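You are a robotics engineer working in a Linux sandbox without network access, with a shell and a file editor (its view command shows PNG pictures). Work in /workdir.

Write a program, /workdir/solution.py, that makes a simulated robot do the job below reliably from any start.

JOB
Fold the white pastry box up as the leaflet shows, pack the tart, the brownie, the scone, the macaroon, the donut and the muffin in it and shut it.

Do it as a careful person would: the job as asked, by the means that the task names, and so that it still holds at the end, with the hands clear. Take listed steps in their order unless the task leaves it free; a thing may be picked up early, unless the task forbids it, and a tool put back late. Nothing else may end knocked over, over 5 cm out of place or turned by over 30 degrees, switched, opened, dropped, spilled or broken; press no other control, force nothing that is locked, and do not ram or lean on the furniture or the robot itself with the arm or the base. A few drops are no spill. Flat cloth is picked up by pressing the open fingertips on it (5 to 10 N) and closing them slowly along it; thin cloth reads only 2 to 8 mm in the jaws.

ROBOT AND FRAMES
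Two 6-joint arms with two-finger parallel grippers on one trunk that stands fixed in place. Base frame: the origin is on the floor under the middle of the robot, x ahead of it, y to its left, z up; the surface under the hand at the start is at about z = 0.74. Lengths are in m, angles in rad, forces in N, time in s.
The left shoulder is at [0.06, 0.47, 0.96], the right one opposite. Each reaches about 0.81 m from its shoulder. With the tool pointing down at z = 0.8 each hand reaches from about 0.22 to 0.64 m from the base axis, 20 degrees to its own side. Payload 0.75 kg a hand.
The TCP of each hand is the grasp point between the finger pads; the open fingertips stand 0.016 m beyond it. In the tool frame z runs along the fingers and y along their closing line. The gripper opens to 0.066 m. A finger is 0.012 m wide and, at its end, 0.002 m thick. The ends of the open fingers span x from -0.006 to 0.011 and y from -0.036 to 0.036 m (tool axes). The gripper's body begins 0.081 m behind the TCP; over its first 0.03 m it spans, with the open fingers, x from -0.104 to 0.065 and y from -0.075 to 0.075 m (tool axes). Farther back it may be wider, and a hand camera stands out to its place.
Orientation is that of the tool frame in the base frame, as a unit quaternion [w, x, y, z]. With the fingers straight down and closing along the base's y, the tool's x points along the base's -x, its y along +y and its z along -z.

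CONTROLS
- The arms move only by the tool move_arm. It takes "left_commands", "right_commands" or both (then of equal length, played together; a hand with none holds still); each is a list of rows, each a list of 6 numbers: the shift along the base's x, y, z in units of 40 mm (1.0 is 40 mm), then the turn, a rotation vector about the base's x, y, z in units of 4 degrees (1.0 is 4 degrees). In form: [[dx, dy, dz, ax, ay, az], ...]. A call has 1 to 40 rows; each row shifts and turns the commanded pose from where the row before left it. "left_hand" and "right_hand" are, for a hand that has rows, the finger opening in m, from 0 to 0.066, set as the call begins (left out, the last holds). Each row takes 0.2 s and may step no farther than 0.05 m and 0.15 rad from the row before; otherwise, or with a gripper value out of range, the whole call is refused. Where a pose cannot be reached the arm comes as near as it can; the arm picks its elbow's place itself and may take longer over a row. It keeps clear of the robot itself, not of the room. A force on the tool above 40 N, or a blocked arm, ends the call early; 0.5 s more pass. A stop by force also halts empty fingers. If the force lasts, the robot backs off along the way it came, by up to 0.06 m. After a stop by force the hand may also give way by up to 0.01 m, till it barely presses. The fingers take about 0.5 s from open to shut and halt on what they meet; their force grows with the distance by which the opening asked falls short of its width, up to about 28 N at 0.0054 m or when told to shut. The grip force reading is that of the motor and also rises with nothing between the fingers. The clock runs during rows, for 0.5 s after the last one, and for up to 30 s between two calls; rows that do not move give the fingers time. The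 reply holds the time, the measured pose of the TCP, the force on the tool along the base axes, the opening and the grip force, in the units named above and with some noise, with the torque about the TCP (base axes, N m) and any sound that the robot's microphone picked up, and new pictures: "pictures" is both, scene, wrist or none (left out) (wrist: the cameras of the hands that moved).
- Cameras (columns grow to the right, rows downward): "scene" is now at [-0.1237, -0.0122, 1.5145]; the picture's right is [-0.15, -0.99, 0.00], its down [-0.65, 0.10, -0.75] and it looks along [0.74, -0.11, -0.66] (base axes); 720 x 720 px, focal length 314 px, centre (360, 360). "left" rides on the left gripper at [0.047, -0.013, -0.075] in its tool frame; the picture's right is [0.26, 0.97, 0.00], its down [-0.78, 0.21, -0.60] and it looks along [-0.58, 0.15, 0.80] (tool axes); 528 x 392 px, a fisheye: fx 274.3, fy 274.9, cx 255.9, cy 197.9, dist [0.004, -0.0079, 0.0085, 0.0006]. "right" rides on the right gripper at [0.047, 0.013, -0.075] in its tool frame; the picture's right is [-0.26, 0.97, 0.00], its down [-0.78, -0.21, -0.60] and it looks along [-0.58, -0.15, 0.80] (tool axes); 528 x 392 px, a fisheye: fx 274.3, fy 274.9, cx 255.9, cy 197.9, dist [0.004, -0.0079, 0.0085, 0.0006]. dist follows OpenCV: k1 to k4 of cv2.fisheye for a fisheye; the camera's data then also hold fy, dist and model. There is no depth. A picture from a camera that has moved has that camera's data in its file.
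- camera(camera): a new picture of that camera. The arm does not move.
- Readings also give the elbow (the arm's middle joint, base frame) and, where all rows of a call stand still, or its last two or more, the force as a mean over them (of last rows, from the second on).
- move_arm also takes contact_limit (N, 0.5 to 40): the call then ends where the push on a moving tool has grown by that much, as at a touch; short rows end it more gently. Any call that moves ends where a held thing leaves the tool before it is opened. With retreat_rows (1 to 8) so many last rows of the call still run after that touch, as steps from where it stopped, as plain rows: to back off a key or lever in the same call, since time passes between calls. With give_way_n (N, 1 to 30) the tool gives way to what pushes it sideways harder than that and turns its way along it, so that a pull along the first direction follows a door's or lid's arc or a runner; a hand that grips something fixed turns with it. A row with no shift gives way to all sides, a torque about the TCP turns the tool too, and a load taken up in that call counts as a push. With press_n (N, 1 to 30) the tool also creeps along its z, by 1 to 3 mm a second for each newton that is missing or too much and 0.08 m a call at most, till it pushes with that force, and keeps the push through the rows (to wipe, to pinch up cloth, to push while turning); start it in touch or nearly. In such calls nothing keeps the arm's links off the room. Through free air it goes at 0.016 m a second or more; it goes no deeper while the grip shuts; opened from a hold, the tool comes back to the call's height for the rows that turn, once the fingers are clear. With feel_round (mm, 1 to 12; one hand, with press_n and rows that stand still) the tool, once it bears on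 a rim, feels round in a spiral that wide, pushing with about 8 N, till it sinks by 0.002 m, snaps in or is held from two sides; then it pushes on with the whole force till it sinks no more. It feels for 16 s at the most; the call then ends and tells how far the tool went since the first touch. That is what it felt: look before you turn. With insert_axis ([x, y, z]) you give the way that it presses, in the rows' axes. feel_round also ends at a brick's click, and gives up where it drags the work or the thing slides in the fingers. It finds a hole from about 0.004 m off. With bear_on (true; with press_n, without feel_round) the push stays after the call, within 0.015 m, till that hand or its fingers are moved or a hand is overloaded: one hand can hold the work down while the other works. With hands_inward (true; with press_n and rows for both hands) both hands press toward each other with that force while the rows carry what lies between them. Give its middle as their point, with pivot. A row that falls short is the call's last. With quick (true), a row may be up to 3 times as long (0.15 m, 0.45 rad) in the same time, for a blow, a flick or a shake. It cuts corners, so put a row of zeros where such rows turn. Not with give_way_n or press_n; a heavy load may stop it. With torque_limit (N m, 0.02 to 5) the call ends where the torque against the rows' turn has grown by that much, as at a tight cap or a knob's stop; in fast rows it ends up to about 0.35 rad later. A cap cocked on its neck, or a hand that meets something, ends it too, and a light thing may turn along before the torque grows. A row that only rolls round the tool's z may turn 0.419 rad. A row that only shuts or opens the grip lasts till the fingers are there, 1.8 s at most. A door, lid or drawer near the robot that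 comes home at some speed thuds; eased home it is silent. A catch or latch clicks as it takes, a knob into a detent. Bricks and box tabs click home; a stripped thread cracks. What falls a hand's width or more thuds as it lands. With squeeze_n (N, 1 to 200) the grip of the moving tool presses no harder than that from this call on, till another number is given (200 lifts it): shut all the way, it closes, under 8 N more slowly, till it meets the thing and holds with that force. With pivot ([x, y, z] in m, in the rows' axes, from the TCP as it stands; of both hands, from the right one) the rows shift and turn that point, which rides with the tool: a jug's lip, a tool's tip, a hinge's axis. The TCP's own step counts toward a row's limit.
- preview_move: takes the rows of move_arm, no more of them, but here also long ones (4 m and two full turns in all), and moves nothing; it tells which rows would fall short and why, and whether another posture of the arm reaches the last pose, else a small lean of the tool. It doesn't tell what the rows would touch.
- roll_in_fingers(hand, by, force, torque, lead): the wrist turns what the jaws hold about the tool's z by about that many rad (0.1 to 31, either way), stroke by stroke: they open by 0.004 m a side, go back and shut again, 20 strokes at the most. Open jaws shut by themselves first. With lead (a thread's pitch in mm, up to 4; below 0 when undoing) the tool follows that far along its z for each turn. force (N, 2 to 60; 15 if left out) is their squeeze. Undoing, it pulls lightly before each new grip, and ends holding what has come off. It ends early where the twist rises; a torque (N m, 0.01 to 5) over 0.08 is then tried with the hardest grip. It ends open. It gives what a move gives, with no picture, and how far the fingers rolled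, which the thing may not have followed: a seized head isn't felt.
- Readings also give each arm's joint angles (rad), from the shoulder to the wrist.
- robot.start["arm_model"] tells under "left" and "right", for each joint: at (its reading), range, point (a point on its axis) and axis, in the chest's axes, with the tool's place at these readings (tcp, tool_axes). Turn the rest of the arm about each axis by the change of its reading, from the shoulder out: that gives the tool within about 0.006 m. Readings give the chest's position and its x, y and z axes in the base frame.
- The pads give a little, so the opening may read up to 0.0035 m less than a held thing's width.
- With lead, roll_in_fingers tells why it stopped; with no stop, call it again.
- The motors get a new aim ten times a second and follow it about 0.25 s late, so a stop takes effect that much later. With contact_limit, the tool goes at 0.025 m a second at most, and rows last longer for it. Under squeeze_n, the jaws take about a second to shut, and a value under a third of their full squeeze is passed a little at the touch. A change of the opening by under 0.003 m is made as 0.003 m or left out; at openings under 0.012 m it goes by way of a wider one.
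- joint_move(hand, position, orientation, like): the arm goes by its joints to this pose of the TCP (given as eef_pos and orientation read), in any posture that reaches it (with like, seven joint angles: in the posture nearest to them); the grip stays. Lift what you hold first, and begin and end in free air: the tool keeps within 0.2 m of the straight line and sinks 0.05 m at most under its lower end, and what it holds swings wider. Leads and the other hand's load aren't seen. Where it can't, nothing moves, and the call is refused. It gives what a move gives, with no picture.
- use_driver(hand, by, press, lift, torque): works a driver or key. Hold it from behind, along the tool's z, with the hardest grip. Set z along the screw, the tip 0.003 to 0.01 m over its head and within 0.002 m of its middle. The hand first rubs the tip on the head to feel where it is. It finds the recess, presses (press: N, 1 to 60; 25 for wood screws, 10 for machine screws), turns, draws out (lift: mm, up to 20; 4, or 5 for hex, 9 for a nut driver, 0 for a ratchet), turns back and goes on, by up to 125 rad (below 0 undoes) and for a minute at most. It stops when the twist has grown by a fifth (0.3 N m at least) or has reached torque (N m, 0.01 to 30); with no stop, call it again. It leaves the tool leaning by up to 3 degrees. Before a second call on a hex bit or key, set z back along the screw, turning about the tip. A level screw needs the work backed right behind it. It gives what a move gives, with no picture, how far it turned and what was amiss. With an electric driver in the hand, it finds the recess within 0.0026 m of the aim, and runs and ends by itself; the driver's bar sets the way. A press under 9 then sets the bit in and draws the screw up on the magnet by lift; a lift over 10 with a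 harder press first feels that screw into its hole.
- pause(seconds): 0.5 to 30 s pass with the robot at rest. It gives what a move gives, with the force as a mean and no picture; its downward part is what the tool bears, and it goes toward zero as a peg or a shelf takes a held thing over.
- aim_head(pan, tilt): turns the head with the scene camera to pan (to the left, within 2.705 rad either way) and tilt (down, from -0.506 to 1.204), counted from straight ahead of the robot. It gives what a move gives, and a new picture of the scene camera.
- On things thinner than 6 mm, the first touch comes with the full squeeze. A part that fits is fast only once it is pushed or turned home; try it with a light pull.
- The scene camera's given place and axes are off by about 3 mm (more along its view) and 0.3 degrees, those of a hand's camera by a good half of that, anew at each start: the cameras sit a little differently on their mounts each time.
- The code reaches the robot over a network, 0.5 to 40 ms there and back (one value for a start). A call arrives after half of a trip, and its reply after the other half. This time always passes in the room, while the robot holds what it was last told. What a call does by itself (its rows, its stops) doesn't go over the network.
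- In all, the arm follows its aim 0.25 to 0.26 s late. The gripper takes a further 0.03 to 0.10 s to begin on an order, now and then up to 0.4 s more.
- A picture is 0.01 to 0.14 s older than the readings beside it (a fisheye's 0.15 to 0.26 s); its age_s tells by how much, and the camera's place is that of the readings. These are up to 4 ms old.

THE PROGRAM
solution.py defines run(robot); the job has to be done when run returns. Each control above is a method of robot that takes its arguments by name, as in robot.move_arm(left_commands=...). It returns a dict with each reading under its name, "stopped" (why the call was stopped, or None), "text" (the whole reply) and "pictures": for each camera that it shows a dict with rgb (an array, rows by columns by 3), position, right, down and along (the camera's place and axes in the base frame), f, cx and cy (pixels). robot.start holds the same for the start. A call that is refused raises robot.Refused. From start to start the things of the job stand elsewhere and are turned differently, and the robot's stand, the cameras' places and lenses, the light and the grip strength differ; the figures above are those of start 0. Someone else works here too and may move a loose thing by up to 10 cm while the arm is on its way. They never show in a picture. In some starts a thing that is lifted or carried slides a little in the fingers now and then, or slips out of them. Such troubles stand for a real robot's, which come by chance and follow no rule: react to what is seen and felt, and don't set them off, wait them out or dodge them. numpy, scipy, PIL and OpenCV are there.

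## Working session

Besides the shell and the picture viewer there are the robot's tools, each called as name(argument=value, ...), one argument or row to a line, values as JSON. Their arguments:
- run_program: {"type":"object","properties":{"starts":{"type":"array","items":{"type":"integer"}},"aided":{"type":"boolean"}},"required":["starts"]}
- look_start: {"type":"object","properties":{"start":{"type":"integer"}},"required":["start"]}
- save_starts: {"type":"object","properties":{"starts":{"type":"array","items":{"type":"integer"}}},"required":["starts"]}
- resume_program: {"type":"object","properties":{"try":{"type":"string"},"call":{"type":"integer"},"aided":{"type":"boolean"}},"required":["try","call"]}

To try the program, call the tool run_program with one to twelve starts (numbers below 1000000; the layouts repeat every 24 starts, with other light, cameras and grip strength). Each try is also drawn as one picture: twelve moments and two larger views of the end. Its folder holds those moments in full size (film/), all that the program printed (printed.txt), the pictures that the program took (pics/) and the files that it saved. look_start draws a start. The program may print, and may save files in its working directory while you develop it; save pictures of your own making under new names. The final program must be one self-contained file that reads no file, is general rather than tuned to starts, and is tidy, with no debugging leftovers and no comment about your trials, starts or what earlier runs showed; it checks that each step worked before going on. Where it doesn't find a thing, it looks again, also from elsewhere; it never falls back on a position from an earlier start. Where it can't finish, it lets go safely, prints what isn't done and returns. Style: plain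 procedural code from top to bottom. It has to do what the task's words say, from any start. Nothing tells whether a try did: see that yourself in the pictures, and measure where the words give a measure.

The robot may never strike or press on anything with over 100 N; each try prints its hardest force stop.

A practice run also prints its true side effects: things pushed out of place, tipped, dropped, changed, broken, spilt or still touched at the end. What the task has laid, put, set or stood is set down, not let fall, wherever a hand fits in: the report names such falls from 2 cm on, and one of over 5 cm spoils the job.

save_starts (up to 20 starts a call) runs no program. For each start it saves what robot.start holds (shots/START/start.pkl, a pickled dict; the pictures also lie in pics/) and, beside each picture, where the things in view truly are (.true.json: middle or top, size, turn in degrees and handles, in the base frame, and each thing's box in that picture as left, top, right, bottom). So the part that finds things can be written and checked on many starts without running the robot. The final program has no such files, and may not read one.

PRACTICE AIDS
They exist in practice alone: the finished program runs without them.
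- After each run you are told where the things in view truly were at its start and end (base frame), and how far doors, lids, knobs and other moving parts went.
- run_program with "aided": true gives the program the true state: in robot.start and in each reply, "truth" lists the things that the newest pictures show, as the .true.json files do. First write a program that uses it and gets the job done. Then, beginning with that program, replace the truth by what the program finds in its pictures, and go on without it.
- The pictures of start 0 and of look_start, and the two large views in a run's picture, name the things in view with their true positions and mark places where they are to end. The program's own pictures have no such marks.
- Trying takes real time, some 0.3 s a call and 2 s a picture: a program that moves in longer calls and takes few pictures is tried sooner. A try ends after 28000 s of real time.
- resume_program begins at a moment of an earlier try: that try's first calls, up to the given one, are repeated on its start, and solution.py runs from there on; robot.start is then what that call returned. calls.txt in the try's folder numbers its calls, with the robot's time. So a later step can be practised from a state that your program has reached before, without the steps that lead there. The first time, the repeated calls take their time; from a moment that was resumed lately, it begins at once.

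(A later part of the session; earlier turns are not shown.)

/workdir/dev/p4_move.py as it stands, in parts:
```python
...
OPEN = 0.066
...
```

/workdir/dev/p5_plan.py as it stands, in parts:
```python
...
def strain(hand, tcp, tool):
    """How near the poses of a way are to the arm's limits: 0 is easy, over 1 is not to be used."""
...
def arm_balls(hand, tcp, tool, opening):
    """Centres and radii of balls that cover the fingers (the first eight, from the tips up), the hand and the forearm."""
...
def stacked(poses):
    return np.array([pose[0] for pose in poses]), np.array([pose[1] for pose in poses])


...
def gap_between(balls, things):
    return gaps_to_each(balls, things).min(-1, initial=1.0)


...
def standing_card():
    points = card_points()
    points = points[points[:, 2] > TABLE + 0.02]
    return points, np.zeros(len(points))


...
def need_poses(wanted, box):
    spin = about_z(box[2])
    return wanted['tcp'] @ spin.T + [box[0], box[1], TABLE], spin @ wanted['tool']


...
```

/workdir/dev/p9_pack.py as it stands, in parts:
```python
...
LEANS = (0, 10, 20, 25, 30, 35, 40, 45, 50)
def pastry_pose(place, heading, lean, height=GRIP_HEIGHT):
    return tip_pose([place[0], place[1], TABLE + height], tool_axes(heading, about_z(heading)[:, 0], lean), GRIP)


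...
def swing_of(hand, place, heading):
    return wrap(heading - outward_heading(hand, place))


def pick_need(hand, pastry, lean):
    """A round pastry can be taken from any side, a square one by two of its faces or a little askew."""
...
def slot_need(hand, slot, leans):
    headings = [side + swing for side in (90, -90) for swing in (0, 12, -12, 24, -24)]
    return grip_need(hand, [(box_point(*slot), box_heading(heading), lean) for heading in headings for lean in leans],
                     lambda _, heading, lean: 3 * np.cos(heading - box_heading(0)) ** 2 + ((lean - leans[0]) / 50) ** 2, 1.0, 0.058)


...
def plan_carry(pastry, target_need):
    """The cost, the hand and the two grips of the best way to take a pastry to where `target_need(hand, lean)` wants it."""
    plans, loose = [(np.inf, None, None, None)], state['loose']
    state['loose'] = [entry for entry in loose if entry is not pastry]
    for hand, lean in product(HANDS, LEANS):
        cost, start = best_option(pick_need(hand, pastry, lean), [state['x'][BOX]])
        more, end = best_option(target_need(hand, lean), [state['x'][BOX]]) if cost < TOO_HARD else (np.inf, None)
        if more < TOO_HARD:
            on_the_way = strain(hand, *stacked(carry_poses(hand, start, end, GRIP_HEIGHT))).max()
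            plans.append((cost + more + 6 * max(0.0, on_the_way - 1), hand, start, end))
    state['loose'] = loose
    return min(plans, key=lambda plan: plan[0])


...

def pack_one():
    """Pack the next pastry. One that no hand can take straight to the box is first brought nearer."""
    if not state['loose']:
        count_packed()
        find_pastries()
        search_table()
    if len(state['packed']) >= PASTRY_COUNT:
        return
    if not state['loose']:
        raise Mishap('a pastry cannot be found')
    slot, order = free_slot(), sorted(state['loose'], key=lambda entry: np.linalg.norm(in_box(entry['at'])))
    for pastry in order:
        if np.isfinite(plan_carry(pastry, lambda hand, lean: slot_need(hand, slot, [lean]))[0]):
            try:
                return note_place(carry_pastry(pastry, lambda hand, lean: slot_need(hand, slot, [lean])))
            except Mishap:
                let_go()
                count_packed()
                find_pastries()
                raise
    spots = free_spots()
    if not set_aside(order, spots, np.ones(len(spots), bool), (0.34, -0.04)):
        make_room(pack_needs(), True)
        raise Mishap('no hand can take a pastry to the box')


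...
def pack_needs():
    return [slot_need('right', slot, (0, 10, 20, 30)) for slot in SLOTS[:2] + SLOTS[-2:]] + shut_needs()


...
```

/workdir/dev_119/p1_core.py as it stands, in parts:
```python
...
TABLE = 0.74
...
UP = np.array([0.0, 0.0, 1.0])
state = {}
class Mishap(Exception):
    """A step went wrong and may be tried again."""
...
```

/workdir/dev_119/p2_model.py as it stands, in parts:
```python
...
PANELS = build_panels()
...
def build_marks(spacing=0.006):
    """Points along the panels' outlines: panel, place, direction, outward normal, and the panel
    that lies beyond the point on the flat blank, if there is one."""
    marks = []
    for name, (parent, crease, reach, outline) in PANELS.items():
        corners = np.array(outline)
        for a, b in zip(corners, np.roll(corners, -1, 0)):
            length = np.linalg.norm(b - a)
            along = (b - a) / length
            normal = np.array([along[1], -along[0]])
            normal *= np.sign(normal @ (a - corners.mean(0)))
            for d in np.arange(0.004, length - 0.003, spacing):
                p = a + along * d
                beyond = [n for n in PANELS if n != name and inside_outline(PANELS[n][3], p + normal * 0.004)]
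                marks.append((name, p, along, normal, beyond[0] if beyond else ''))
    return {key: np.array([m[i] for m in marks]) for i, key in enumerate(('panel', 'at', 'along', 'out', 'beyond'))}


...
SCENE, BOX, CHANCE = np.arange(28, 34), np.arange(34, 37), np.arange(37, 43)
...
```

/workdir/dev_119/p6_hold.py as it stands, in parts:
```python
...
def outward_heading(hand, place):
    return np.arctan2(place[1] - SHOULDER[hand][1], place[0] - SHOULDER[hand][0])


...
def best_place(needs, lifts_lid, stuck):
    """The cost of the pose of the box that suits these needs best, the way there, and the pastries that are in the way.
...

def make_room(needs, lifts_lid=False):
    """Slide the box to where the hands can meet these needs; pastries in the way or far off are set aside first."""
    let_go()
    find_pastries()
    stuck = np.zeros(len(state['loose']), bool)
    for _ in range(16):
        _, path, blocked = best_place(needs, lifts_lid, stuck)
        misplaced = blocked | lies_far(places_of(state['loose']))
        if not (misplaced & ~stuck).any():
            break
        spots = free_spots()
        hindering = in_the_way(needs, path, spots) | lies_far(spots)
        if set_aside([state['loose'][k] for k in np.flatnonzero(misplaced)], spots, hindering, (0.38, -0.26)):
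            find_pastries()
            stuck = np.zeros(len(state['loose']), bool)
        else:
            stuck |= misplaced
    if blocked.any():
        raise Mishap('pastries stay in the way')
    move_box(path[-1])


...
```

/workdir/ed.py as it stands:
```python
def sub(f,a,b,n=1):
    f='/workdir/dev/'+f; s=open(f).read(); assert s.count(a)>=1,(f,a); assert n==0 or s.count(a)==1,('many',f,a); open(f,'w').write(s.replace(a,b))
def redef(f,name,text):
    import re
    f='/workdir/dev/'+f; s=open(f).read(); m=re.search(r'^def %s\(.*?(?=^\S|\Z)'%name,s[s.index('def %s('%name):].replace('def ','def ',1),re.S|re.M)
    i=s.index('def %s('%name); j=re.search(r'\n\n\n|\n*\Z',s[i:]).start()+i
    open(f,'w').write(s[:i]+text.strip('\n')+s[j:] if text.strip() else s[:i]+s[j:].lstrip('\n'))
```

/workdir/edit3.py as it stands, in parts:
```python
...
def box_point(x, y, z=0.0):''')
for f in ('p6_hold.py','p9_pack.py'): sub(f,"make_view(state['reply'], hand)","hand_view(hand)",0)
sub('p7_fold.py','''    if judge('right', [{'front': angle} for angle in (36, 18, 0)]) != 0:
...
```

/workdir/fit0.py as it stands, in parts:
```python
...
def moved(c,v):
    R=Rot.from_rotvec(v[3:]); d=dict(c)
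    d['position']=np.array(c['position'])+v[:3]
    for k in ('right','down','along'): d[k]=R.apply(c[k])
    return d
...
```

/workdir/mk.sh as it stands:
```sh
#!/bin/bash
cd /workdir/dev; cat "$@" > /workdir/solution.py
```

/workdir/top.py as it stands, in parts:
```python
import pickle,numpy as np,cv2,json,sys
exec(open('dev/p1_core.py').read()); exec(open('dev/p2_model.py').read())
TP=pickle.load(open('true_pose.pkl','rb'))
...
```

```bash
cd /workdir && sed -n '/^def move_box/,/^def in_the_way/p' dev/p6_hold.py; grep -n "JOINT_LOW\|JOINT_HIGH" dev/p*.py; cat o1.txt | tail -4
```

```text
def move_box(target):
    """Bring the box to a new pose, in as many legs as the hands' reach asks for."""
    for _ in range(5):
        off = np.abs(np.r_[target[:2] - state['x'][BOX[:2]], wrap(target[2] - state['x'][BOX[2]])]) > [0.008, 0.01, 0.045]
        if not off[:2].any() and not (off[2] and standing_walls()):
            return
        step, hand, option, leg = plan_leg(target)
        if step is drag_box and not off[:2].any():
            return
        rest(other(hand))
        step(hand, option, leg)


# ---------------------------------------------------------------- making room for a step

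def moved_points(points, boxes):
    """Points given in the box frame, for each of many poses of the box."""
    c, s = np.cos(boxes[..., 2:]), np.sin(boxes[..., 2:])
    x, y = boxes[..., :1] + c * points[:, 0] - s * points[:, 1], boxes[..., 1:2] + s * points[:, 0] + c * points[:, 1]
    return np.stack([x, y, 0 * x + points[:, 2] + TABLE], -1)


def box_clearance(boxes, lifts_lid):
    """How well the box keeps on the table and off the leaflet and the platform at these poses; under 0 will not do."""
    card = in_box(card_points())[::2]
    placed = moved_points(card, boxes)
    floor = moved_points(np.array([(*corner, 0.0) for corner in PANELS['floor'][3]]), boxes)
    platform = np.where(lifts_lid | (card[:, 2] > 0.02), placed[..., 0] - PLATFORM_FRONT - 0.008, 1.0)
    return np.minimum(within_table(floor).min(-1) + 0.02, np.minimum(gap_to_leaflet(placed) - 0.014, platform).min(-1))


def lies_on_card(place):
    return hidden_by_box({'pos': place - 0.1 * UP}, frames_with({}), place[None], 0.0)[0]


def beyond_walls(boxes, places):
    """How far outside the walls places would lie, at each of these poses of the box."""
    offsets = places[:, :2] - boxes[:, None, :2]
    c, s = np.cos(boxes[:, 2:]), np.sin(boxes[:, 2:])
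    return np.maximum(np.abs(c * offsets[..., 0] + s * offsets[..., 1]), np.abs(c * offsets[..., 1] - s * offsets[..., 0])) - SIDE_X


def behind_box(boxes, places):
    """Which places the right hand would have to lean over the walls for, once the raised lid bars the left one."""
    toward = SHOULDER['right'][:2] - places[:, :2]
    far = (np.linalg.norm(toward, axis=1) > 0.63) & (crease_angle('back') > 20)
    return far & (beyond_walls(boxes, places[:, :2] + 0.1 * unit(toward)) < 0.025)


def swept_places(paths, places, margin=0.0):
    """At which of some places the card would push a pastry on each of these paths, bears it already or would cut it off."""
    card, centres = in_box(card_points()), pastry_balls(places)[0]
    card, gaps = card[card[:, 2] < 0.04][::2], np.zeros(paths.shape[:2] + (len(centres),))
    for k in range(paths.shape[1]):
        gaps[:, k] = np.linalg.norm(moved_points(card, paths[:, k])[:, :, None, :2] - centres[:, :2], axis=-1).min(1)
    gaps -= PASTRY_RADIUS + margin
    pushed = (gaps[:, 1:-1].min(1) < np.minimum(0.002, gaps[:, 0] - 0.003)) | (gaps[:, -1] < 0.006)
    return pushed | behind_box(paths[:, -1], centres) | np.array([lies_on_card(centre) for centre in centres], bool)


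def crowded_pastries(boxes):
    """How many pastries would lie close beside the walls at each of these poses of the box."""
    return np.clip((0.065 - beyond_walls(boxes, loose_pastries()[0])) / 0.03, 0, 1).sum(1)


def best_place(needs, lifts_lid, stuck):
    """The cost of the pose of the box that suits these needs best, the way there, and the pastries that are in the way.
    Those marked as stuck cannot be moved."""
    now, fees = state['x'][BOX].copy(), np.where(stuck, 12.0, 1.2)
    turns = np.radians(np.arange(-12, 49, 5)) if can_carry() else now[2]
    grid = np.meshgrid(np.arange(0.28, 0.53, 0.0125), np.arange(-0.04, 0.33, 0.02), turns)
    boxes = np.vstack([now, np.stack(grid, -1).reshape(-1, 3)])
    boxes = boxes[box_clearance(boxes, lifts_lid) >= 0]
    paths = now + np.linspace(0, 1, 6)[:, None] * (boxes - now)[:, None]
    paths = paths[box_clearance(paths[:, 1:-1], False).min(1) > min(0.0, box_clearance(now, False)) - 0.012]
    if not len(paths):
        raise Mishap('there is no room for the box')
    swept, way = swept_places(paths, places_of(state['loose'])), np.linalg.norm((paths[:, -1] - now) * [1, 1, 0.1], axis=1)
    toll = 0.4 * (way > 0) + 1.5 * way + 0.8 * crowded_pastries(paths[:, -1])
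    bound = toll + swept @ fees
    for wanted in needs:
        for k in np.flatnonzero(bound < bound.min() + 24):
            trouble = np.maximum(strain(wanted['hand'], *need_poses(wanted, paths[k, -1])).max(1), wanted['crowding'])
            bound[k] += (cost_of(trouble, 0.88) + wanted['dislike']).min()
    best = (np.inf, None, None)
    for k in np.argsort(bound)[:400]:
        if bound[k] >= best[0]:
            break
        weighed = [weigh(wanted, paths[k, -1], limit=0.88) for wanted in needs]
        blocked = np.any([swept[k]] + [entry[3] for entry in weighed], 0)
        best = min(best, (toll[k] + blocked @ fees + sum(entry[1] for entry in weighed), k, blocked), key=lambda b: b[0])
    return best[0], paths[best[1]], best[2]


def in_the_way(needs, path, places):
dev/p1_core.py:68:JOINT_LOW = np.array([-3.0, -1.78, 0.2, -3.0, -1.8, -3.0])
dev/p1_core.py:69:JOINT_HIGH = np.array([3.0, 1.17, 3.05, 3.0, 2.15, 3.0])
2 (42s) <a side: doR(61,-22) muL(48,-5) [356,200,37] <other side: scR(28,0) muR(55,-27) [382,122,28] <fold_side side+: [391,123,48] [395,116,33] <fold_ear back ear-: [420,140,43] <fold_ear front ear-: [385,141,33] <fold_ear front ear+: [328,162,48] <squeeze_ear back ear-: [405,120,33] <front: [378,115,27] <lid: taR(63,-13) brR(57,-13) [454,-22,23] <raise_back : [467,18,23] <packing: [428,-19,14] scR maR taR doR muR !! packing the pastries: no hand can take a pastry to the box !! packing the pastries: no hand can take a pastry to the box !! packing the pastries: no hand can take a pastry to the box !! packing the pastries: no hand can take a pastry to the box GAVE UP
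   
8 (114s) <a side: scR(47,-20) muL(55,5) [304,142,31] <fold_side side+: [292,121,30] <other side: taR(64,-20) brR(56,-26) muR(54,-13) [407,117,28] 88s <fold_ear front ear-: [370,99,19] <fold_ear front ear+: [329,79,48] <squeeze_ear back ear-: [394,81,19] <front: [366,41,9] <lid: maR(64,-11) [420,19,14] <raise_back : muR(26,2) [464,-21,18] <packing: [415,-20,-2] muL scR doR maR taR brR DONE
   
```

```bash
cd /workdir && pkill -f t_dry; python - <<'E'
from ed import *
sub('p1_core.py',"JOINT_LOW = np.array([-3.0, -1.78, 0.2, -3.0, -1.8, -3.0])\nJOINT_HIGH = np.array([3.0, 1.17, 3.05, 3.0, 2.15, 3.0])\n","")
sub('p2_model.py',"    for name, (parent, crease, reach, outline) in PANELS.items():\n        corners","    for name, (*_, outline) in PANELS.items():\n        corners")
sub('p6_hold.py',"def best_place(needs, lifts_lid, stuck):","def best_place(needs, lifts_lid, stuck, roominess=0.8):")
sub('p6_hold.py',"Those marked as stuck cannot be moved.","Those marked as stuck cannot be moved; `roominess` is the cost of one that lies close beside the walls.")
sub('p6_hold.py',"+ 0.8 * crowded_pastries","+ roominess * crowded_pastries")
sub('p6_hold.py',"def make_room(needs, lifts_lid=False):","def make_room(needs, lifts_lid=False, roominess=0.8):")
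sub('p6_hold.py',"_, path, blocked = best_place(needs, lifts_lid, stuck)","_, path, blocked = best_place(needs, lifts_lid, stuck, roominess)")
sub('p9_pack.py',"""        make_room(pack_needs(), True)
        raise Mishap('no hand""","""        make_room([slot_need('right', slot, [least_lean(order[0])])], True, 5)
        raise Mishap('no hand""")
sub('p9_pack.py',"def pack_one():",'''def least_lean(pastry):
    """How far the right hand has to lean to reach a pastry."""
    for lean in LEANS:
        if strain('right', *need_poses(pick_need('right', pastry, lean), state['x'][BOX])).max(1).min() < 1:
            break
    return lean


def pack_one():''')
sub('p9_pack.py',"One that no hand can take straight to the box is first brought nearer.","One that no hand can take straight to the box is first brought nearer, or else the box is moved.")
redef('p9_pack.py','carry_poses','''def level_way(hand, start, end, height):
    """A straight way from grip to grip. Half way the hand leans a little less where that spares the wrist."""
    first, last, ways = np.array(start[0][:2]), np.array(end[0][:2]), []
    shares = np.linspace(0, 1, int(np.linalg.norm(last - first) / 0.02) + 2)
    places = first + shares[:, None] * (last - first)
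    swings = (1 - shares) * swing_of(hand, *start[:2]) + shares * swing_of(hand, *end[:2])
    for dip in (0, 7, 14):
        leans = start[2] - dip * np.sin(np.pi * shares)
        poses = [pastry_pose(place, outward_heading(hand, place) + swing, lean, height) for place, swing, lean in zip(places, swings, leans)]
        tcp, tool = stacked(poses)
        ways.append((max(1.0, strain(hand, tcp + 0.045 * UP, tool).max()), places, poses))
    return min(ways, key=lambda way: way[0])[1:]


def carry_poses(hand, start, end, height):
    """The way for a pastry that is held `height` over its foot: low, but over the others and over the walls."""
    card, (places, poses), lifts = standing_card(), level_way(hand, start, end, height), []
    for place, (tcp, tool) in zip(places, poses):
        below = card[0][np.linalg.norm(card[0][:, :2] - place, axis=1) < 0.038, 2] - TABLE
        options = max(0.042, below.max(initial=0) + 0.014) + np.arange(0, 0.1, 0.012)
        gaps = gap_between(arm_balls(hand, *stacked([(tcp + lift * UP, tool) for lift in options]), OPEN), card)
        lifts.append(options[np.minimum(gaps, 0.006).argmax()])
    return [(tcp + max(lifts[max(k - 1, 0):k + 2]) * UP, tool) for k, (tcp, tool) in enumerate(poses)]
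''')
E
./mk.sh $(cd dev; ls p[0-9]_*.py); python lint.py | grep -v "unused local"; (OMP_NUM_THREADS=1 timeout 500 python t_dry.py 2 15:1 2:4 > o1.txt 2>&1 & OMP_NUM_THREADS=1 timeout 500 python t_dry.py 16 17 8:2 2:5 > o2.txt 2>&1; wait); cat o1.txt o2.txt
```

```text
unused ['run']
dups []
{'edges': 2, 'leaflet': 2, 'moved': 2, 'springy': 2, 'held at': 2, 'grasp': 2}
long []
[]
["print(f'rolling the front wall: {mishap}')", "print(f'while letting go: {mishap}')", "print(f'{what}: {mishap}')", "print('The box is folded, packed and shut.')", "print(f'Not done: {step}, and all that follows it.')", "print(f'The {hand} hand stays where it is: {mishap}')"]
2 (38s) <a side: doR(61,-22) muL(48,-5) [356,200,37] <other side: scR(28,0) muR(55,-27) [382,122,28] <fold_side side+: [391,123,48] [395,116,33] <fold_ear back ear-: [420,140,43] <fold_ear front ear-: [385,141,33] <fold_ear front ear+: [328,162,48] <squeeze_ear back ear-: [405,120,33] <front: [378,115,27] <lid: taR(63,-13) brR(57,-13) [454,-22,23] <raise_back : [467,18,23] <packing: [428,-19,14] scR maR taR doR muR [405,-2,18] !! packing the pastries: no hand can take a pastry to the box brR <shut_lid : [440,-42,13] DONE
   
15:1 (99s) <a side: maL(46,-5) [331,179,37] <other side: maR(48,-20) doR(54,-27) [404,144,28] 69s <fold_side side-: [420,158,33] [409,138,28] <fold_ear front ear-: [380,118,23] <fold_ear front ear+: [333,101,47] <squeeze_ear back ear-: [391,123,23] <front: [354,135,23] <lid: taR(54,-18) scR(64,-11) [419,-24,8] <packing: [391,-3,7] brR maR taR scR muR doR DONE
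   
2:4 (82s) <a side: scR(61,-22) doR(61,-13) muL(55,0) [307,121,37] <other side: muR(54,-26) [377,135,33] 48s <fold_ear back ear-: [415,142,43] <fold_ear front ear-: [356,125,23] <fold_ear front ear+: [330,100,48] <squeeze_ear back ear-: [403,118,33] <front: [329,107,17] <lid: taR(58,-1) brR(55,-13) [418,-24,18] <raise_back : [392,24,13] <packing: brR(44,-16) taR(52,-12) [383,18,13] brR taR maR doR muR scR <shut_lid : [441,-40,13] DONE
   STRAIN carry_pastry/carry_pastry 115
16 (30s) <a side: brR(44,-20) <other side: [391,259,-6] <front: [352,121,8] <lid: [368,41,-12] <packing: [344,36,-2] taR doR muR brR maR scR DONE
   
17 (39s) <a side: [491,136,-7] <other side: [388,263,-3] <fold_side side+: [420,240,18] [413,234,17] [417,241,18] !! folding up the other side wall: the side wall stays on the table [418,242,18] [418,243,18] <fold_ear back ear-: [452,199,-12] <fold_ear front ear+: [405,280,-7] <front: [391,137,-1] <lid: [403,64,-3] <packing: muR(35,-33) doR(48,-29) [415,2,-12] scR brR taR doR maR muR DONE
   
8:2 (115s) <a side: scR(48,-21) muL(55,5) [308,144,31] <fold_side side+: [305,118,35] !! folding up a side wall: the side wall stays on the table [303,94,34] [306,80,34] <other side: taR(44,-15) brR(63,-20) muR(57,-27) [406,120,28] 91s <fold_ear front ear+: [328,82,48] <squeeze_ear back ear-: [406,99,28] <lid: taR(26,2) [430,-38,13] <packing: [418,-21,-2] taL scR maR doR brR muR DONE
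   
2:5 (36s) <a side: doR(61,-23) muL(48,-4) [356,204,37] <fold_side side-: [352,196,37] scR(37,-7) [363,177,38] <other side: scR(28,0) muR(60,-16) [377,120,28] <fold_ear back ear-: [417,140,42] <fold_ear front ear-: [377,136,33] <fold_ear front ear+: [331,162,48] <squeeze_ear back ear-: [405,122,33] <front: [380,115,28] <lid: taR(55,-26) brR(64,-7) [469,-41,23] <raise_back : [455,-20,19] <packing: [427,-25,13] scR maR muR brR taR doR DONE
   STRAIN carry_pastry/carry_pastry 115
```

```bash
cd /workdir && cp -r dev dev_120; ./mk.sh $(cd dev; ls p[0-9]_*.py); md5sum solution.py
```

```text
10f09a615e213acdaeef0d4b5af1d916  solution.py
```

run_program(
  starts=[1100,1101,1102,1103,1104,1105,1106,1107,1108,1109,1110,1111],
)

```text
start 1100: the program ran to its end; ended at 1185 s after 544 calls; force stops 1, the hardest at 40 N; side effects: none; picture: runs/120_start1100/film.png
truly, at the start (base frame, m): white pastry box middle [0.451, 0.16, 0.741], turned -18.0 degrees; tart middle [0.514, -0.302, 0.751], turned 35.0 degrees; white pastry box inside top [0.451, 0.161, 0.742], turned -18.0 degrees; brownie middle [0.345, -0.276, 0.751], turned -19.0 degrees; scone middle [0.316, -0.12, 0.753], turned 161.0 degrees; macaroon middle [0.317, -0.37, 0.754], turned -50.0 degrees; donut middle [0.469, -0.111, 0.75], turned 103.0 degrees; muffin middle [0.55, -0.177, 0.755], turned 90.0 degrees; white pastry box left front ear middle [0.291, 0.073, 0.741], turned to -0.0 degrees (shut 90.0, open 0.0); white pastry box front wall middle [0.412, 0.035, 0.741], turned to -0.0 degrees (shut 90.0, open 0.0); white pastry box wall top middle [0.403, 0.008, 0.741], turned to -0.0 degrees (shut 90.0, open 0.0); white pastry box inner wall middle [0.395, -0.018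, 0.741], turned to -0.0 degrees (shut 90.0, open 0.0); white pastry box left side middle [0.33, 0.198, 0.741], turned to 0.0 degrees (shut 90.0, open 0.0); white pastry box right front ear middle [0.532, -0.004, 0.741], turned to -0.0 degrees (shut 90.0, open 0.0); white pastry box right side middle [0.572, 0.122, 0.741], turned to 0.0 degrees (shut 90.0, open 0.0); white pastry box left back ear middle [0.369, 0.322, 0.741], turned to 0.0 degrees (shut 90.0, open 0.0)
truly, at the end (base frame, m): white pastry box middle [0.357, 0.044, 0.741], turned 3.0 degrees; tart middle [0.316, -0.012, 0.753], turned -61.0 degrees; white pastry box inside top [0.357, 0.045, 0.742], turned 3.0 degrees; macaroon middle [0.396, -0.005, 0.756], turned 27.0 degrees; white pastry box wall top middle [0.363, -0.059, 0.793], turned to 87.6 degrees (shut 90.0, open 0.0)
truly, parts that move: white pastry box left front ear turns from 90 (shut) to 0 (open) degrees: -0 at the start, -80.5 to 152.6 on the way, 89.6 at the end; white pastry box front wall turns from 90 (shut) to 0 (open) degrees: -0 at the start, -5.2 to 90.6 on the way, 89.5 at the end; white pastry box wall top turns from 90 (shut) to 0 (open) degrees: -0 at the start, -0.5 to 102.6 on the way, 87.6 at the end; white pastry box inner wall turns from 90 (shut) to 0 (open) degrees: -0 at the start, -0 to 105.8 on the way, 91.6 at the end; white pastry box left side turns from 90 (shut) to 0 (open) degrees: 0 at the start, 0 to 167.2 on the way, 90.4 at the end; white pastry box right front ear turns from 90 (shut) to 0 (open) degrees: -0 at the start, -81.3 to 151.3 on the way, 89.6 at the end; white pastry box right side turns from 90 (shut) to 0 (open) degrees: 0 at the start, 0 to 167.3 on the way, 89.4 at the end; white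 pastry box left back ear turns from 90 (shut) to 0 (open) degrees: 0 at the start, -81.9 to 172 on the way, 97.8 at the end
folding up the other side wall: stopped in row 4 (left hand): the force on the tool passed its limit at 40 N (the readings are from after the stop); the commanded pose is now the measured one
packing the pastries: the pastry is not where it was
The box is folded, packed and shut.

start 1101: the program ran to its end; ended at 1070 s after 508 calls; force stops 0; side effects: none; picture: runs/120_start1101/film.png
truly, at the start (base frame, m): white pastry box middle [0.404, 0.092, 0.741], turned 13.0 degrees; tart middle [0.465, -0.299, 0.751], turned 163.0 degrees; white pastry box inside top [0.404, 0.093, 0.742], turned 13.0 degrees; brownie middle [0.458, -0.187, 0.751], turned 57.0 degrees; scone middle [0.662, -0.278, 0.753], turned 57.0 degrees; macaroon middle [0.308, -0.159, 0.754], turned 31.0 degrees; donut middle [0.548, -0.248, 0.75], turned 172.0 degrees; muffin middle [0.337, -0.235, 0.755], turned -160.0 degrees; white pastry box left side middle [0.28, 0.063, 0.741], turned to 0.0 degrees (shut 90.0, open 0.0); white pastry box front wall middle [0.434, -0.036, 0.741], turned to -0.0 degrees (shut 90.0, open 0.0); white pastry box left front ear middle [0.31, -0.065, 0.741], turned to -0.0 degrees (shut 90.0, open 0.0); white pastry box wall top middle [0.44, -0.063, 0.741], turned to -0.0 degrees (shut 90.0, open 0.0); white pastry box inner wall middle [0.447, -0.09, 0.741], turned to -0.0 degrees (shut 90.0, open 0.0); white pastry box back wall middle [0.374, 0.219, 0.741], turned to -0.0 degrees (shut 90.0, open 0.0); white pastry box left back ear middle [0.251, 0.189, 0.741], turned to 0.0 degrees (shut 90.0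, open 0.0); white pastry box right side middle [0.528, 0.121, 0.741], turned to 0.0 degrees (shut 90.0, open 0.0)
truly, at the end (base frame, m): white pastry box middle [0.37, -0.001, 0.741], turned -7.0 degrees; white pastry box inside top [0.37, 0.001, 0.742], turned -7.0 degrees; scone middle [0.402, -0.06, 0.755], turned 110.0 degrees; white pastry box wall top middle [0.357, -0.102, 0.793], turned to 88.9 degrees (shut 90.0, open 0.0); white pastry box front wall middle [0.357, -0.104, 0.767], turned to 89.5 degrees (shut 90.0, open 0.0); white pastry box back wall middle [0.383, 0.104, 0.767], turned to 88.8 degrees (shut 90.0, open 0.0); white pastry box inner wall middle [0.357, -0.099, 0.768], turned to 90.3 degrees (shut 90.0, open 0.0)
truly, parts that move: white pastry box left side turns from 90 (shut) to 0 (open) degrees: 0 at the start, 0 to 167.5 on the way, 90.3 at the end; white pastry box front wall turns from 90 (shut) to 0 (open) degrees: -0 at the start, -5.1 to 90.6 on the way, 89.5 at the end; white pastry box left front ear turns from 90 (shut) to 0 (open) degrees: -0 at the start, -81.6 to 152.3 on the way, 89.6 at the end; white pastry box wall top turns from 90 (shut) to 0 (open) degrees: -0 at the start, -0.5 to 102.4 on the way, 88.9 at the end; white pastry box inner wall turns from 90 (shut) to 0 (open) degrees: -0 at the start, -0 to 105.3 on the way, 90.3 at the end; white pastry box back wall turns from 90 (shut) to 0 (open) degrees: -0 at the start, -5 to 90.6 on the way, 88.8 at the end; white pastry box left back ear turns from 90 (shut) to 0 (open) degrees: 0 at the start, -81.9 to 172 on the way, 97.6 at the end; white pastry box right side turns from 90 (shut) to 0 (open) degrees: 0 at the start, 0 to 167.9 on the way, 89.6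 at the end
The box is folded, packed and shut.

start 1102: the program ran to its end; ended at 1219 s after 568 calls; force stops 0; side effects: none; picture: runs/120_start1102/film.png
truly, at the start (base frame, m): white pastry box middle [0.497, 0.198, 0.741], turned -19.0 degrees; tart middle [0.394, -0.057, 0.751], turned 43.0 degrees; white pastry box inside top [0.497, 0.199, 0.742], turned -19.0 degrees; brownie middle [0.458, -0.349, 0.751], turned 72.0 degrees; scone middle [0.365, -0.15, 0.753], turned -135.0 degrees; macaroon middle [0.669, -0.24, 0.754], turned 24.0 degrees; donut middle [0.618, -0.108, 0.75], turned -34.0 degrees; muffin middle [0.53, -0.097, 0.755], turned 167.0 degrees; white pastry box left front ear middle [0.333, 0.117, 0.741], turned to -0.0 degrees (shut 90.0, open 0.0); white pastry box wall top middle [0.444, 0.048, 0.741], turned to -0.0 degrees (shut 90.0, open 0.0); white pastry box inner wall middle [0.435, 0.022, 0.741], turned to -0.0 degrees (shut 90.0, open 0.0); white pastry box front wall middle [0.453, 0.075, 0.741], turned to -0.0 degrees (shut 90.0, open 0.0); white pastry box left side middle [0.377, 0.241, 0.741], turned to 0.0 degrees (shut 90.0, open 0.0); white pastry box right front ear middle [0.573, 0.032, 0.741], turned to -0.0 degrees (shut 90.0, open 0.0); white pastry box right side middle [0.617, 0.156, 0.741], turned to 0.0 degrees (shut 90.0, open 0.0); white pastry box left back ear middle [0.42, 0.363, 0.741], turned to 0.0 degrees (shut 90.0, open 0.0)
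truly, at the end (base frame, m): white pastry box middle [0.376, 0.021, 0.741], turned -1.0 degrees; tart middle [0.415, 0.02, 0.753], turned 63.0 degrees; white pastry box inside top [0.376, 0.022, 0.742], turned -1.0 degrees; brownie middle [0.328, -0.036, 0.753], turned 10.0 degrees; scone middle [0.333, 0.092, 0.755], turned -138.0 degrees; donut middle [0.33, 0.03, 0.752], turned 45.0 degrees; muffin middle [0.416, 0.088, 0.757], turned -132.0 degrees; white pastry box left back ear middle [0.305, 0.121, 0.767], turned to 96.9 degrees (shut 90.0, open 0.0); white pastry box back wall middle [0.378, 0.126, 0.767], turned to 89.2 degrees (shut 90.0, open 0.0); white pastry box wall top middle [0.373, -0.082, 0.793], turned to 89.2 degrees (shut 90.0, open 0.0); white pastry box front wall middle [0.373, -0.084, 0.767], turned to 89.5 degrees (shut 90.0, open 0.0); white pastry box inner wall middle [0.373, -0.079, 0.767], turned to 90.0 degrees (shut 90.0, open 0.0)
truly, parts that move: white pastry box left front ear turns from 90 (shut) to 0 (open) degrees: -0 at the start, -78.2 to 152.2 on the way, 89.6 at the end; white pastry box wall top turns from 90 (shut) to 0 (open) degrees: -0 at the start, -0.4 to 100.2 on the way, 89.2 at the end; white pastry box inner wall turns from 90 (shut) to 0 (open) degrees: -0 at the start, -0.1 to 102.4 on the way, 90 at the end; white pastry box front wall turns from 90 (shut) to 0 (open) degrees: -0 at the start, -4.7 to 90.5 on the way, 89.5 at the end; white pastry box left side turns from 90 (shut) to 0 (open) degrees: 0 at the start, 0 to 167 on the way, 89.8 at the end; white pastry box right front ear turns from 90 (shut) to 0 (open) degrees: -0 at the start, -81.9 to 151.1 on the way, 89.6 at the end; white pastry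 box right side turns from 90 (shut) to 0 (open) degrees: 0 at the start, 0 to 168.1 on the way, 89.6 at the end; white pastry box left back ear turns from 90 (shut) to 0 (open) degrees: 0 at the start, -43.3 to 172 on the way, 96.9 at the end
The box is folded, packed and shut.

start 1103: the program ran to its end; ended at 1621 s after 708 calls; force stops 1, the hardest at 50 N; side effects: none; picture: runs/120_start1103/film.png
truly, at the start (base frame, m): white pastry box middle [0.297, 0.2, 0.741], turned 73.0 degrees; tart middle [0.651, -0.207, 0.751], turned 154.0 degrees; white pastry box inside top [0.296, 0.201, 0.742], turned 73.0 degrees; brownie middle [0.547, -0.079, 0.751], turned 153.0 degrees; scone middle [0.601, 0.059, 0.753], turned 48.0 degrees; macaroon middle [0.468, -0.039, 0.754], turned 149.0 degrees; donut middle [0.679, 0.144, 0.75], turned 94.0 degrees; muffin middle [0.517, 0.035, 0.755], turned 171.0 degrees; white pastry box front wall middle [0.423, 0.163, 0.741], turned to -0.0 degrees (shut 90.0, open 0.0); white pastry box wall top middle [0.45, 0.155, 0.741], turned to -0.0 degrees (shut 90.0, open 0.0); white pastry box inner wall middle [0.477, 0.147, 0.741], turned to -0.0 degrees (shut 90.0, open 0.0); white pastry box right front ear middle [0.46, 0.285, 0.741], turned to -0.0 degrees (shut 90.0, open 0.0); white pastry box right side middle [0.334, 0.322, 0.741], turned to 0.0 degrees (shut 90.0, open 0.0); white pastry box left front ear middle [0.387, 0.042, 0.741], turned to -0.0 degrees (shut 90.0, open 0.0); white pastry box left side middle [0.261, 0.079, 0.741], turned to 0.0 degrees (shut 90.0, open 0.0); white pastry box back wall middle [0.172, 0.238, 0.741], turned to -0.0 degrees (shut 90.0, open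 0.0)
truly, at the end (base frame, m): white pastry box middle [0.432, -0.019, 0.741], turned 8.0 degrees; tart middle [0.48, -0.072, 0.753], turned -132.0 degrees; white pastry box inside top [0.431, -0.018, 0.742], turned 8.0 degrees; scone middle [0.378, 0.041, 0.755], turned -50.0 degrees; donut middle [0.396, -0.082, 0.752], turned -88.0 degrees; muffin middle [0.471, -0.009, 0.757], turned -175.0 degrees; leaflet middle [0.498, 0.472, 0.873], turned -54.0 degrees; white pastry box left front ear middle [0.374, -0.13, 0.767], turned to 89.6 degrees (shut 90.0, open 0.0); white pastry box wall top middle [0.445, -0.12, 0.793], turned to 84.1 degrees (shut 90.0, open 0.0); white pastry box front wall middle [0.446, -0.123, 0.767], turned to 89.5 degrees (shut 90.0, open 0.0); white pastry box inner wall middle [0.445, -0.118, 0.768], turned to 95.1 degrees (shut 90.0, open 0.0)
truly, parts that move: white pastry box front wall turns from 90 (shut) to 0 (open) degrees: -0 at the start, -4.6 to 90.6 on the way, 89.5 at the end; white pastry box wall top turns from 90 (shut) to 0 (open) degrees: -0 at the start, -0 to 88.3 on the way, 84.1 at the end; white pastry box inner wall turns from 90 (shut) to 0 (open) degrees: -0 at the start, -0.3 to 106.9 on the way, 95.1 at the end; white pastry box right front ear turns from 90 (shut) to 0 (open) degrees: -0 at the start, -79.1 to 151.5 on the way, 89.6 at the end; white pastry box right side turns from 90 (shut) to 0 (open) degrees: 0 at the start, 0 to 166.6 on the way, 89.3 at the end; white pastry box left front ear turns from 90 (shut) to 0 (open) degrees: -0 at the start, -79.6 to 152.2 on the way, 89.6 at the end; white pastry box left side turns from 90 (shut) to 0 (open) degrees: 0 at the start, 0 to 166.8 on the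 way, 90 at the end; white pastry box back wall turns from 90 (shut) to 0 (open) degrees: -0 at the start, -2.3 to 90.5 on the way, 90.1 at the end
rolling the front wall: stopped in row 2 (right hand): the force on the tool passed its limit at 50 N (the readings are from after the stop); the commanded pose is now the measured one
rolling the front wall: the tabs did not click home
The box is folded, packed and shut.

start 1104: the program ran to its end; ended at 1160 s after 551 calls; force stops 0; side effects: none; picture: runs/120_start1104/film.png
truly, at the start (base frame, m): white pastry box middle [0.47, 0.203, 0.741], turned 12.0 degrees; tart middle [0.448, -0.345, 0.751], turned -91.0 degrees; white pastry box inside top [0.47, 0.204, 0.742], turned 12.0 degrees; brownie middle [0.33, -0.317, 0.751], turned 6.0 degrees; scone middle [0.37, -0.136, 0.753], turned -136.0 degrees; macaroon middle [0.571, -0.08, 0.754], turned 81.0 degrees; donut middle [0.511, -0.225, 0.75], turned -161.0 degrees; muffin middle [0.486, -0.082, 0.755], turned -104.0 degrees; white pastry box left front ear middle [0.374, 0.048, 0.741], turned to -0.0 degrees (shut 90.0, open 0.0); white pastry box left side middle [0.346, 0.176, 0.741], turned to 0.0 degrees (shut 90.0, open 0.0); white pastry box front wall middle [0.498, 0.076, 0.741], turned to -0.0 degrees (shut 90.0, open 0.0); white pastry box wall top middle [0.504, 0.048, 0.741], turned to -0.0 degrees (shut 90.0, open 0.0); white pastry box inner wall middle [0.51, 0.021, 0.741], turned to -0.0 degrees (shut 90.0, open 0.0); white pastry box left back ear middle [0.318, 0.303, 0.741], turned to 0.0 degrees (shut 90.0, open 0.0); white pastry box right front ear middle [0.622, 0.102, 0.741], turned to -0.0 degrees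 (shut 90.0, open 0.0); white pastry box back wall middle [0.442, 0.331, 0.741], turned to -0.0 degrees (shut 90.0, open 0.0)
truly, at the end (base frame, m): white pastry box middle [0.359, 0.041, 0.741], turned -6.0 degrees; white pastry box inside top [0.36, 0.042, 0.742], turned -6.0 degrees; white pastry box left back ear middle [0.298, 0.146, 0.767], turned to 98.0 degrees (shut 90.0, open 0.0); white pastry box back wall middle [0.371, 0.145, 0.767], turned to 88.4 degrees (shut 90.0, open 0.0); white pastry box right back ear middle [0.443, 0.13, 0.767], turned to 96.9 degrees (shut 90.0, open 0.0); white pastry box wall top middle [0.348, -0.061, 0.793], turned to 87.9 degrees (shut 90.0, open 0.0)
truly, parts that move: white pastry box left front ear turns from 90 (shut) to 0 (open) degrees: -0 at the start, -81.8 to 152.1 on the way, 89.6 at the end; white pastry box left side turns from 90 (shut) to 0 (open) degrees: 0 at the start, 0 to 167.7 on the way, 90.4 at the end; white pastry box front wall turns from 90 (shut) to 0 (open) degrees: -0 at the start, -4 to 90.6 on the way, 89.5 at the end; white pastry box wall top turns from 90 (shut) to 0 (open) degrees: -0 at the start, -0.4 to 102.6 on the way, 87.9 at the end; white pastry box inner wall turns from 90 (shut) to 0 (open) degrees: -0 at the start, -0.3 to 106.2 on the way, 91.3 at the end; white pastry box left back ear turns from 90 (shut) to 0 (open) degrees: 0 at the start, -81.9 to 172 on the way, 98 at the end; white pastry box right front ear turns from 90 (shut) to 0 (open) degrees: -0 at the start, -73.8 to 152.1 on the way, 89.6 at the end; white pastry box back wall turns from 90 (shut) to 0 (open) degrees: -0 at the start, -4.8 to 90.6 on the way, 88.4 at the end
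pressing in the wings: the wing does not stay in
The box is folded, packed and shut.

start 1105: the program ran to its end; ended at 1213 s after 562 calls; force stops 0; side effects: none; picture: runs/120_start1105/film.png
truly, at the start (base frame, m): white pastry box middle [0.389, 0.153, 0.741], turned -1.0 degrees; tart middle [0.364, -0.335, 0.751], turned 4.0 degrees; white pastry box inside top [0.389, 0.155, 0.742], turned -1.0 degrees; brownie middle [0.437, -0.236, 0.751], turned -175.0 degrees; scone middle [0.372, -0.115, 0.753], turned 76.0 degrees; macaroon middle [0.519, -0.281, 0.754], turned -94.0 degrees; donut middle [0.53, -0.145, 0.75], turned 88.0 degrees; muffin middle [0.644, -0.179, 0.755], turned -60.0 degrees; white pastry box front wall middle [0.386, 0.023, 0.741], turned to -0.0 degrees (shut 90.0, open 0.0); white pastry box wall top middle [0.386, -0.006, 0.741], turned to -0.0 degrees (shut 90.0, open 0.0); white pastry box left front ear middle [0.26, 0.024, 0.741], turned to -0.0 degrees (shut 90.0, open 0.0); white pastry box inner wall middle [0.385, -0.034, 0.741], turned to -0.0 degrees (shut 90.0, open 0.0); white pastry box left side middle [0.262, 0.156, 0.741], turned to 0.0 degrees (shut 90.0, open 0.0); white pastry box right front ear middle [0.513, 0.02, 0.741], turned to -0.0 degrees (shut 90.0, open 0.0); white pastry box right side middle [0.516, 0.151, 0.741], turned to 0.0 degrees (shut 90.0, open 0.0); white pastry box back wall middle [0.391, 0.284, 0.741], turned to -0.0 degrees (shut 90.0, open 0.0)
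truly, at the end (base frame, m): white pastry box inside top [0.359, 0.042, 0.742], turned 3.0 degrees; white pastry box back wall middle [0.354, 0.146, 0.767], turned to 88.4 degrees (shut 90.0, open 0.0); white pastry box wall top middle [0.363, -0.062, 0.793], turned to 86.9 degrees (shut 90.0, open 0.0)
truly, parts that move: white pastry box front wall turns from 90 (shut) to 0 (open) degrees: -0 at the start, -5.8 to 90.5 on the way, 89.5 at the end; white pastry box wall top turns from 90 (shut) to 0 (open) degrees: -0 at the start, -0.4 to 99.8 on the way, 86.9 at the end; white pastry box left front ear turns from 90 (shut) to 0 (open) degrees: -0 at the start, -81.9 to 152.7 on the way, 89.6 at the end; white pastry box inner wall turns from 90 (shut) to 0 (open) degrees: -0 at the start, -0 to 105.4 on the way, 92.3 at the end; white pastry box left side turns from 90 (shut) to 0 (open) degrees: 0 at the start, 0 to 168.2 on the way, 90.2 at the end; white pastry box right front ear turns from 90 (shut) to 0 (open) degrees: -0 at the start, -81.9 to 151.5 on the way, 89.6 at the end; white pastry box right side turns from 90 (shut) to 0 (open) degrees: 0 at the start, 0 to 168 on the way, 90.2 at the end; white pastry box back wall turns from 90 (shut) to 0 (open) degrees: -0 at the start, -1.2 to 90.5 on the way, 88.4 at the end
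The box is folded, packed and shut.

start 1106: the program ran to its end; ended at 1097 s after 595 calls; force stops 5, the hardest at 40 N; side effects: none; picture: runs/120_start1106/film.png
truly, at the start (base frame, m): white pastry box middle [0.336, 0.24, 0.741], turned 37.0 degrees; tart middle [0.441, -0.132, 0.751], turned -94.0 degrees; white pastry box inside top [0.335, 0.241, 0.742], turned 37.0 degrees; brownie middle [0.544, -0.086, 0.751], turned -77.0 degrees; scone middle [0.387, -0.049, 0.753], turned 138.0 degrees; macaroon middle [0.527, -0.202, 0.754], turned 169.0 degrees; donut middle [0.477, 0.006, 0.75], turned 126.0 degrees; muffin middle [0.611, 0.139, 0.755], turned -132.0 degrees; white pastry box front wall middle [0.415, 0.136, 0.741], turned to -0.0 degrees (shut 90.0, open 0.0); white pastry box wall top middle [0.433, 0.113, 0.741], turned to -0.0 degrees (shut 90.0, open 0.0); white pastry box inner wall middle [0.45, 0.091, 0.741], turned to -0.0 degrees (shut 90.0, open 0.0); white pastry box left side middle [0.235, 0.163, 0.741], turned to 0.0 degrees (shut 90.0, open 0.0); white pastry box left front ear middle [0.315, 0.058, 0.741], turned to -0.0 degrees (shut 90.0, open 0.0); white pastry box right side middle [0.437, 0.317, 0.741], turned to 0.0 degrees (shut 90.0, open 0.0); white pastry box right front ear middle [0.517, 0.212, 0.741], turned to -0.0 degrees (shut 90.0, open 0.0); white pastry box back wall middle [0.257, 0.344, 0.741], turned to -0.0 degrees (shut 90.0, open 0.0)
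truly, at the end (base frame, m): white pastry box middle [0.335, 0.089, 0.741], turned 19.0 degrees; tart middle [0.441, -0.132, 0.751], turned -94.0 degrees; white pastry box inside top [0.335, 0.09, 0.742], turned 19.0 degrees; brownie middle [0.544, -0.086, 0.751], turned -77.0 degrees; scone middle [0.564, -0.292, 0.753], turned 105.0 degrees; macaroon middle [0.527, -0.202, 0.754], turned 169.0 degrees; donut middle [0.613, -0.201, 0.75], turned 100.0 degrees; muffin middle [0.634, -0.116, 0.755], turned 158.0 degrees; white pastry box lid flap middle [0.213, 0.449, 0.741], turned to 0.4 degrees (shut 90.0, open 0.0); white pastry box lid middle [0.253, 0.333, 0.741], turned to 0.0 degrees (shut 90.0, open 0.0); white pastry box right lid wing middle [0.364, 0.375, 0.741], turned to 0.1 degrees (shut 90.0, open 0.0); leaflet middle [0.517, 0.429, 0.873], turned -55.0 degrees; white pastry box right back ear middle [0.373, 0.205, 0.767], turned to 98.0 degrees (shut 90.0, open 0.0); white pastry box back wall middle [0.293, 0.212, 0.741], turned to -0.0 degrees (shut 90.0, open 0.0); white pastry box left back ear middle [0.235, 0.158, 0.766], turned to 98.1 degrees (shut 90.0, open 0.0); white pastry box right side middle [0.431, 0.121, 0.767], turned to 90.4 degrees (shut 90.0, open 0.0)
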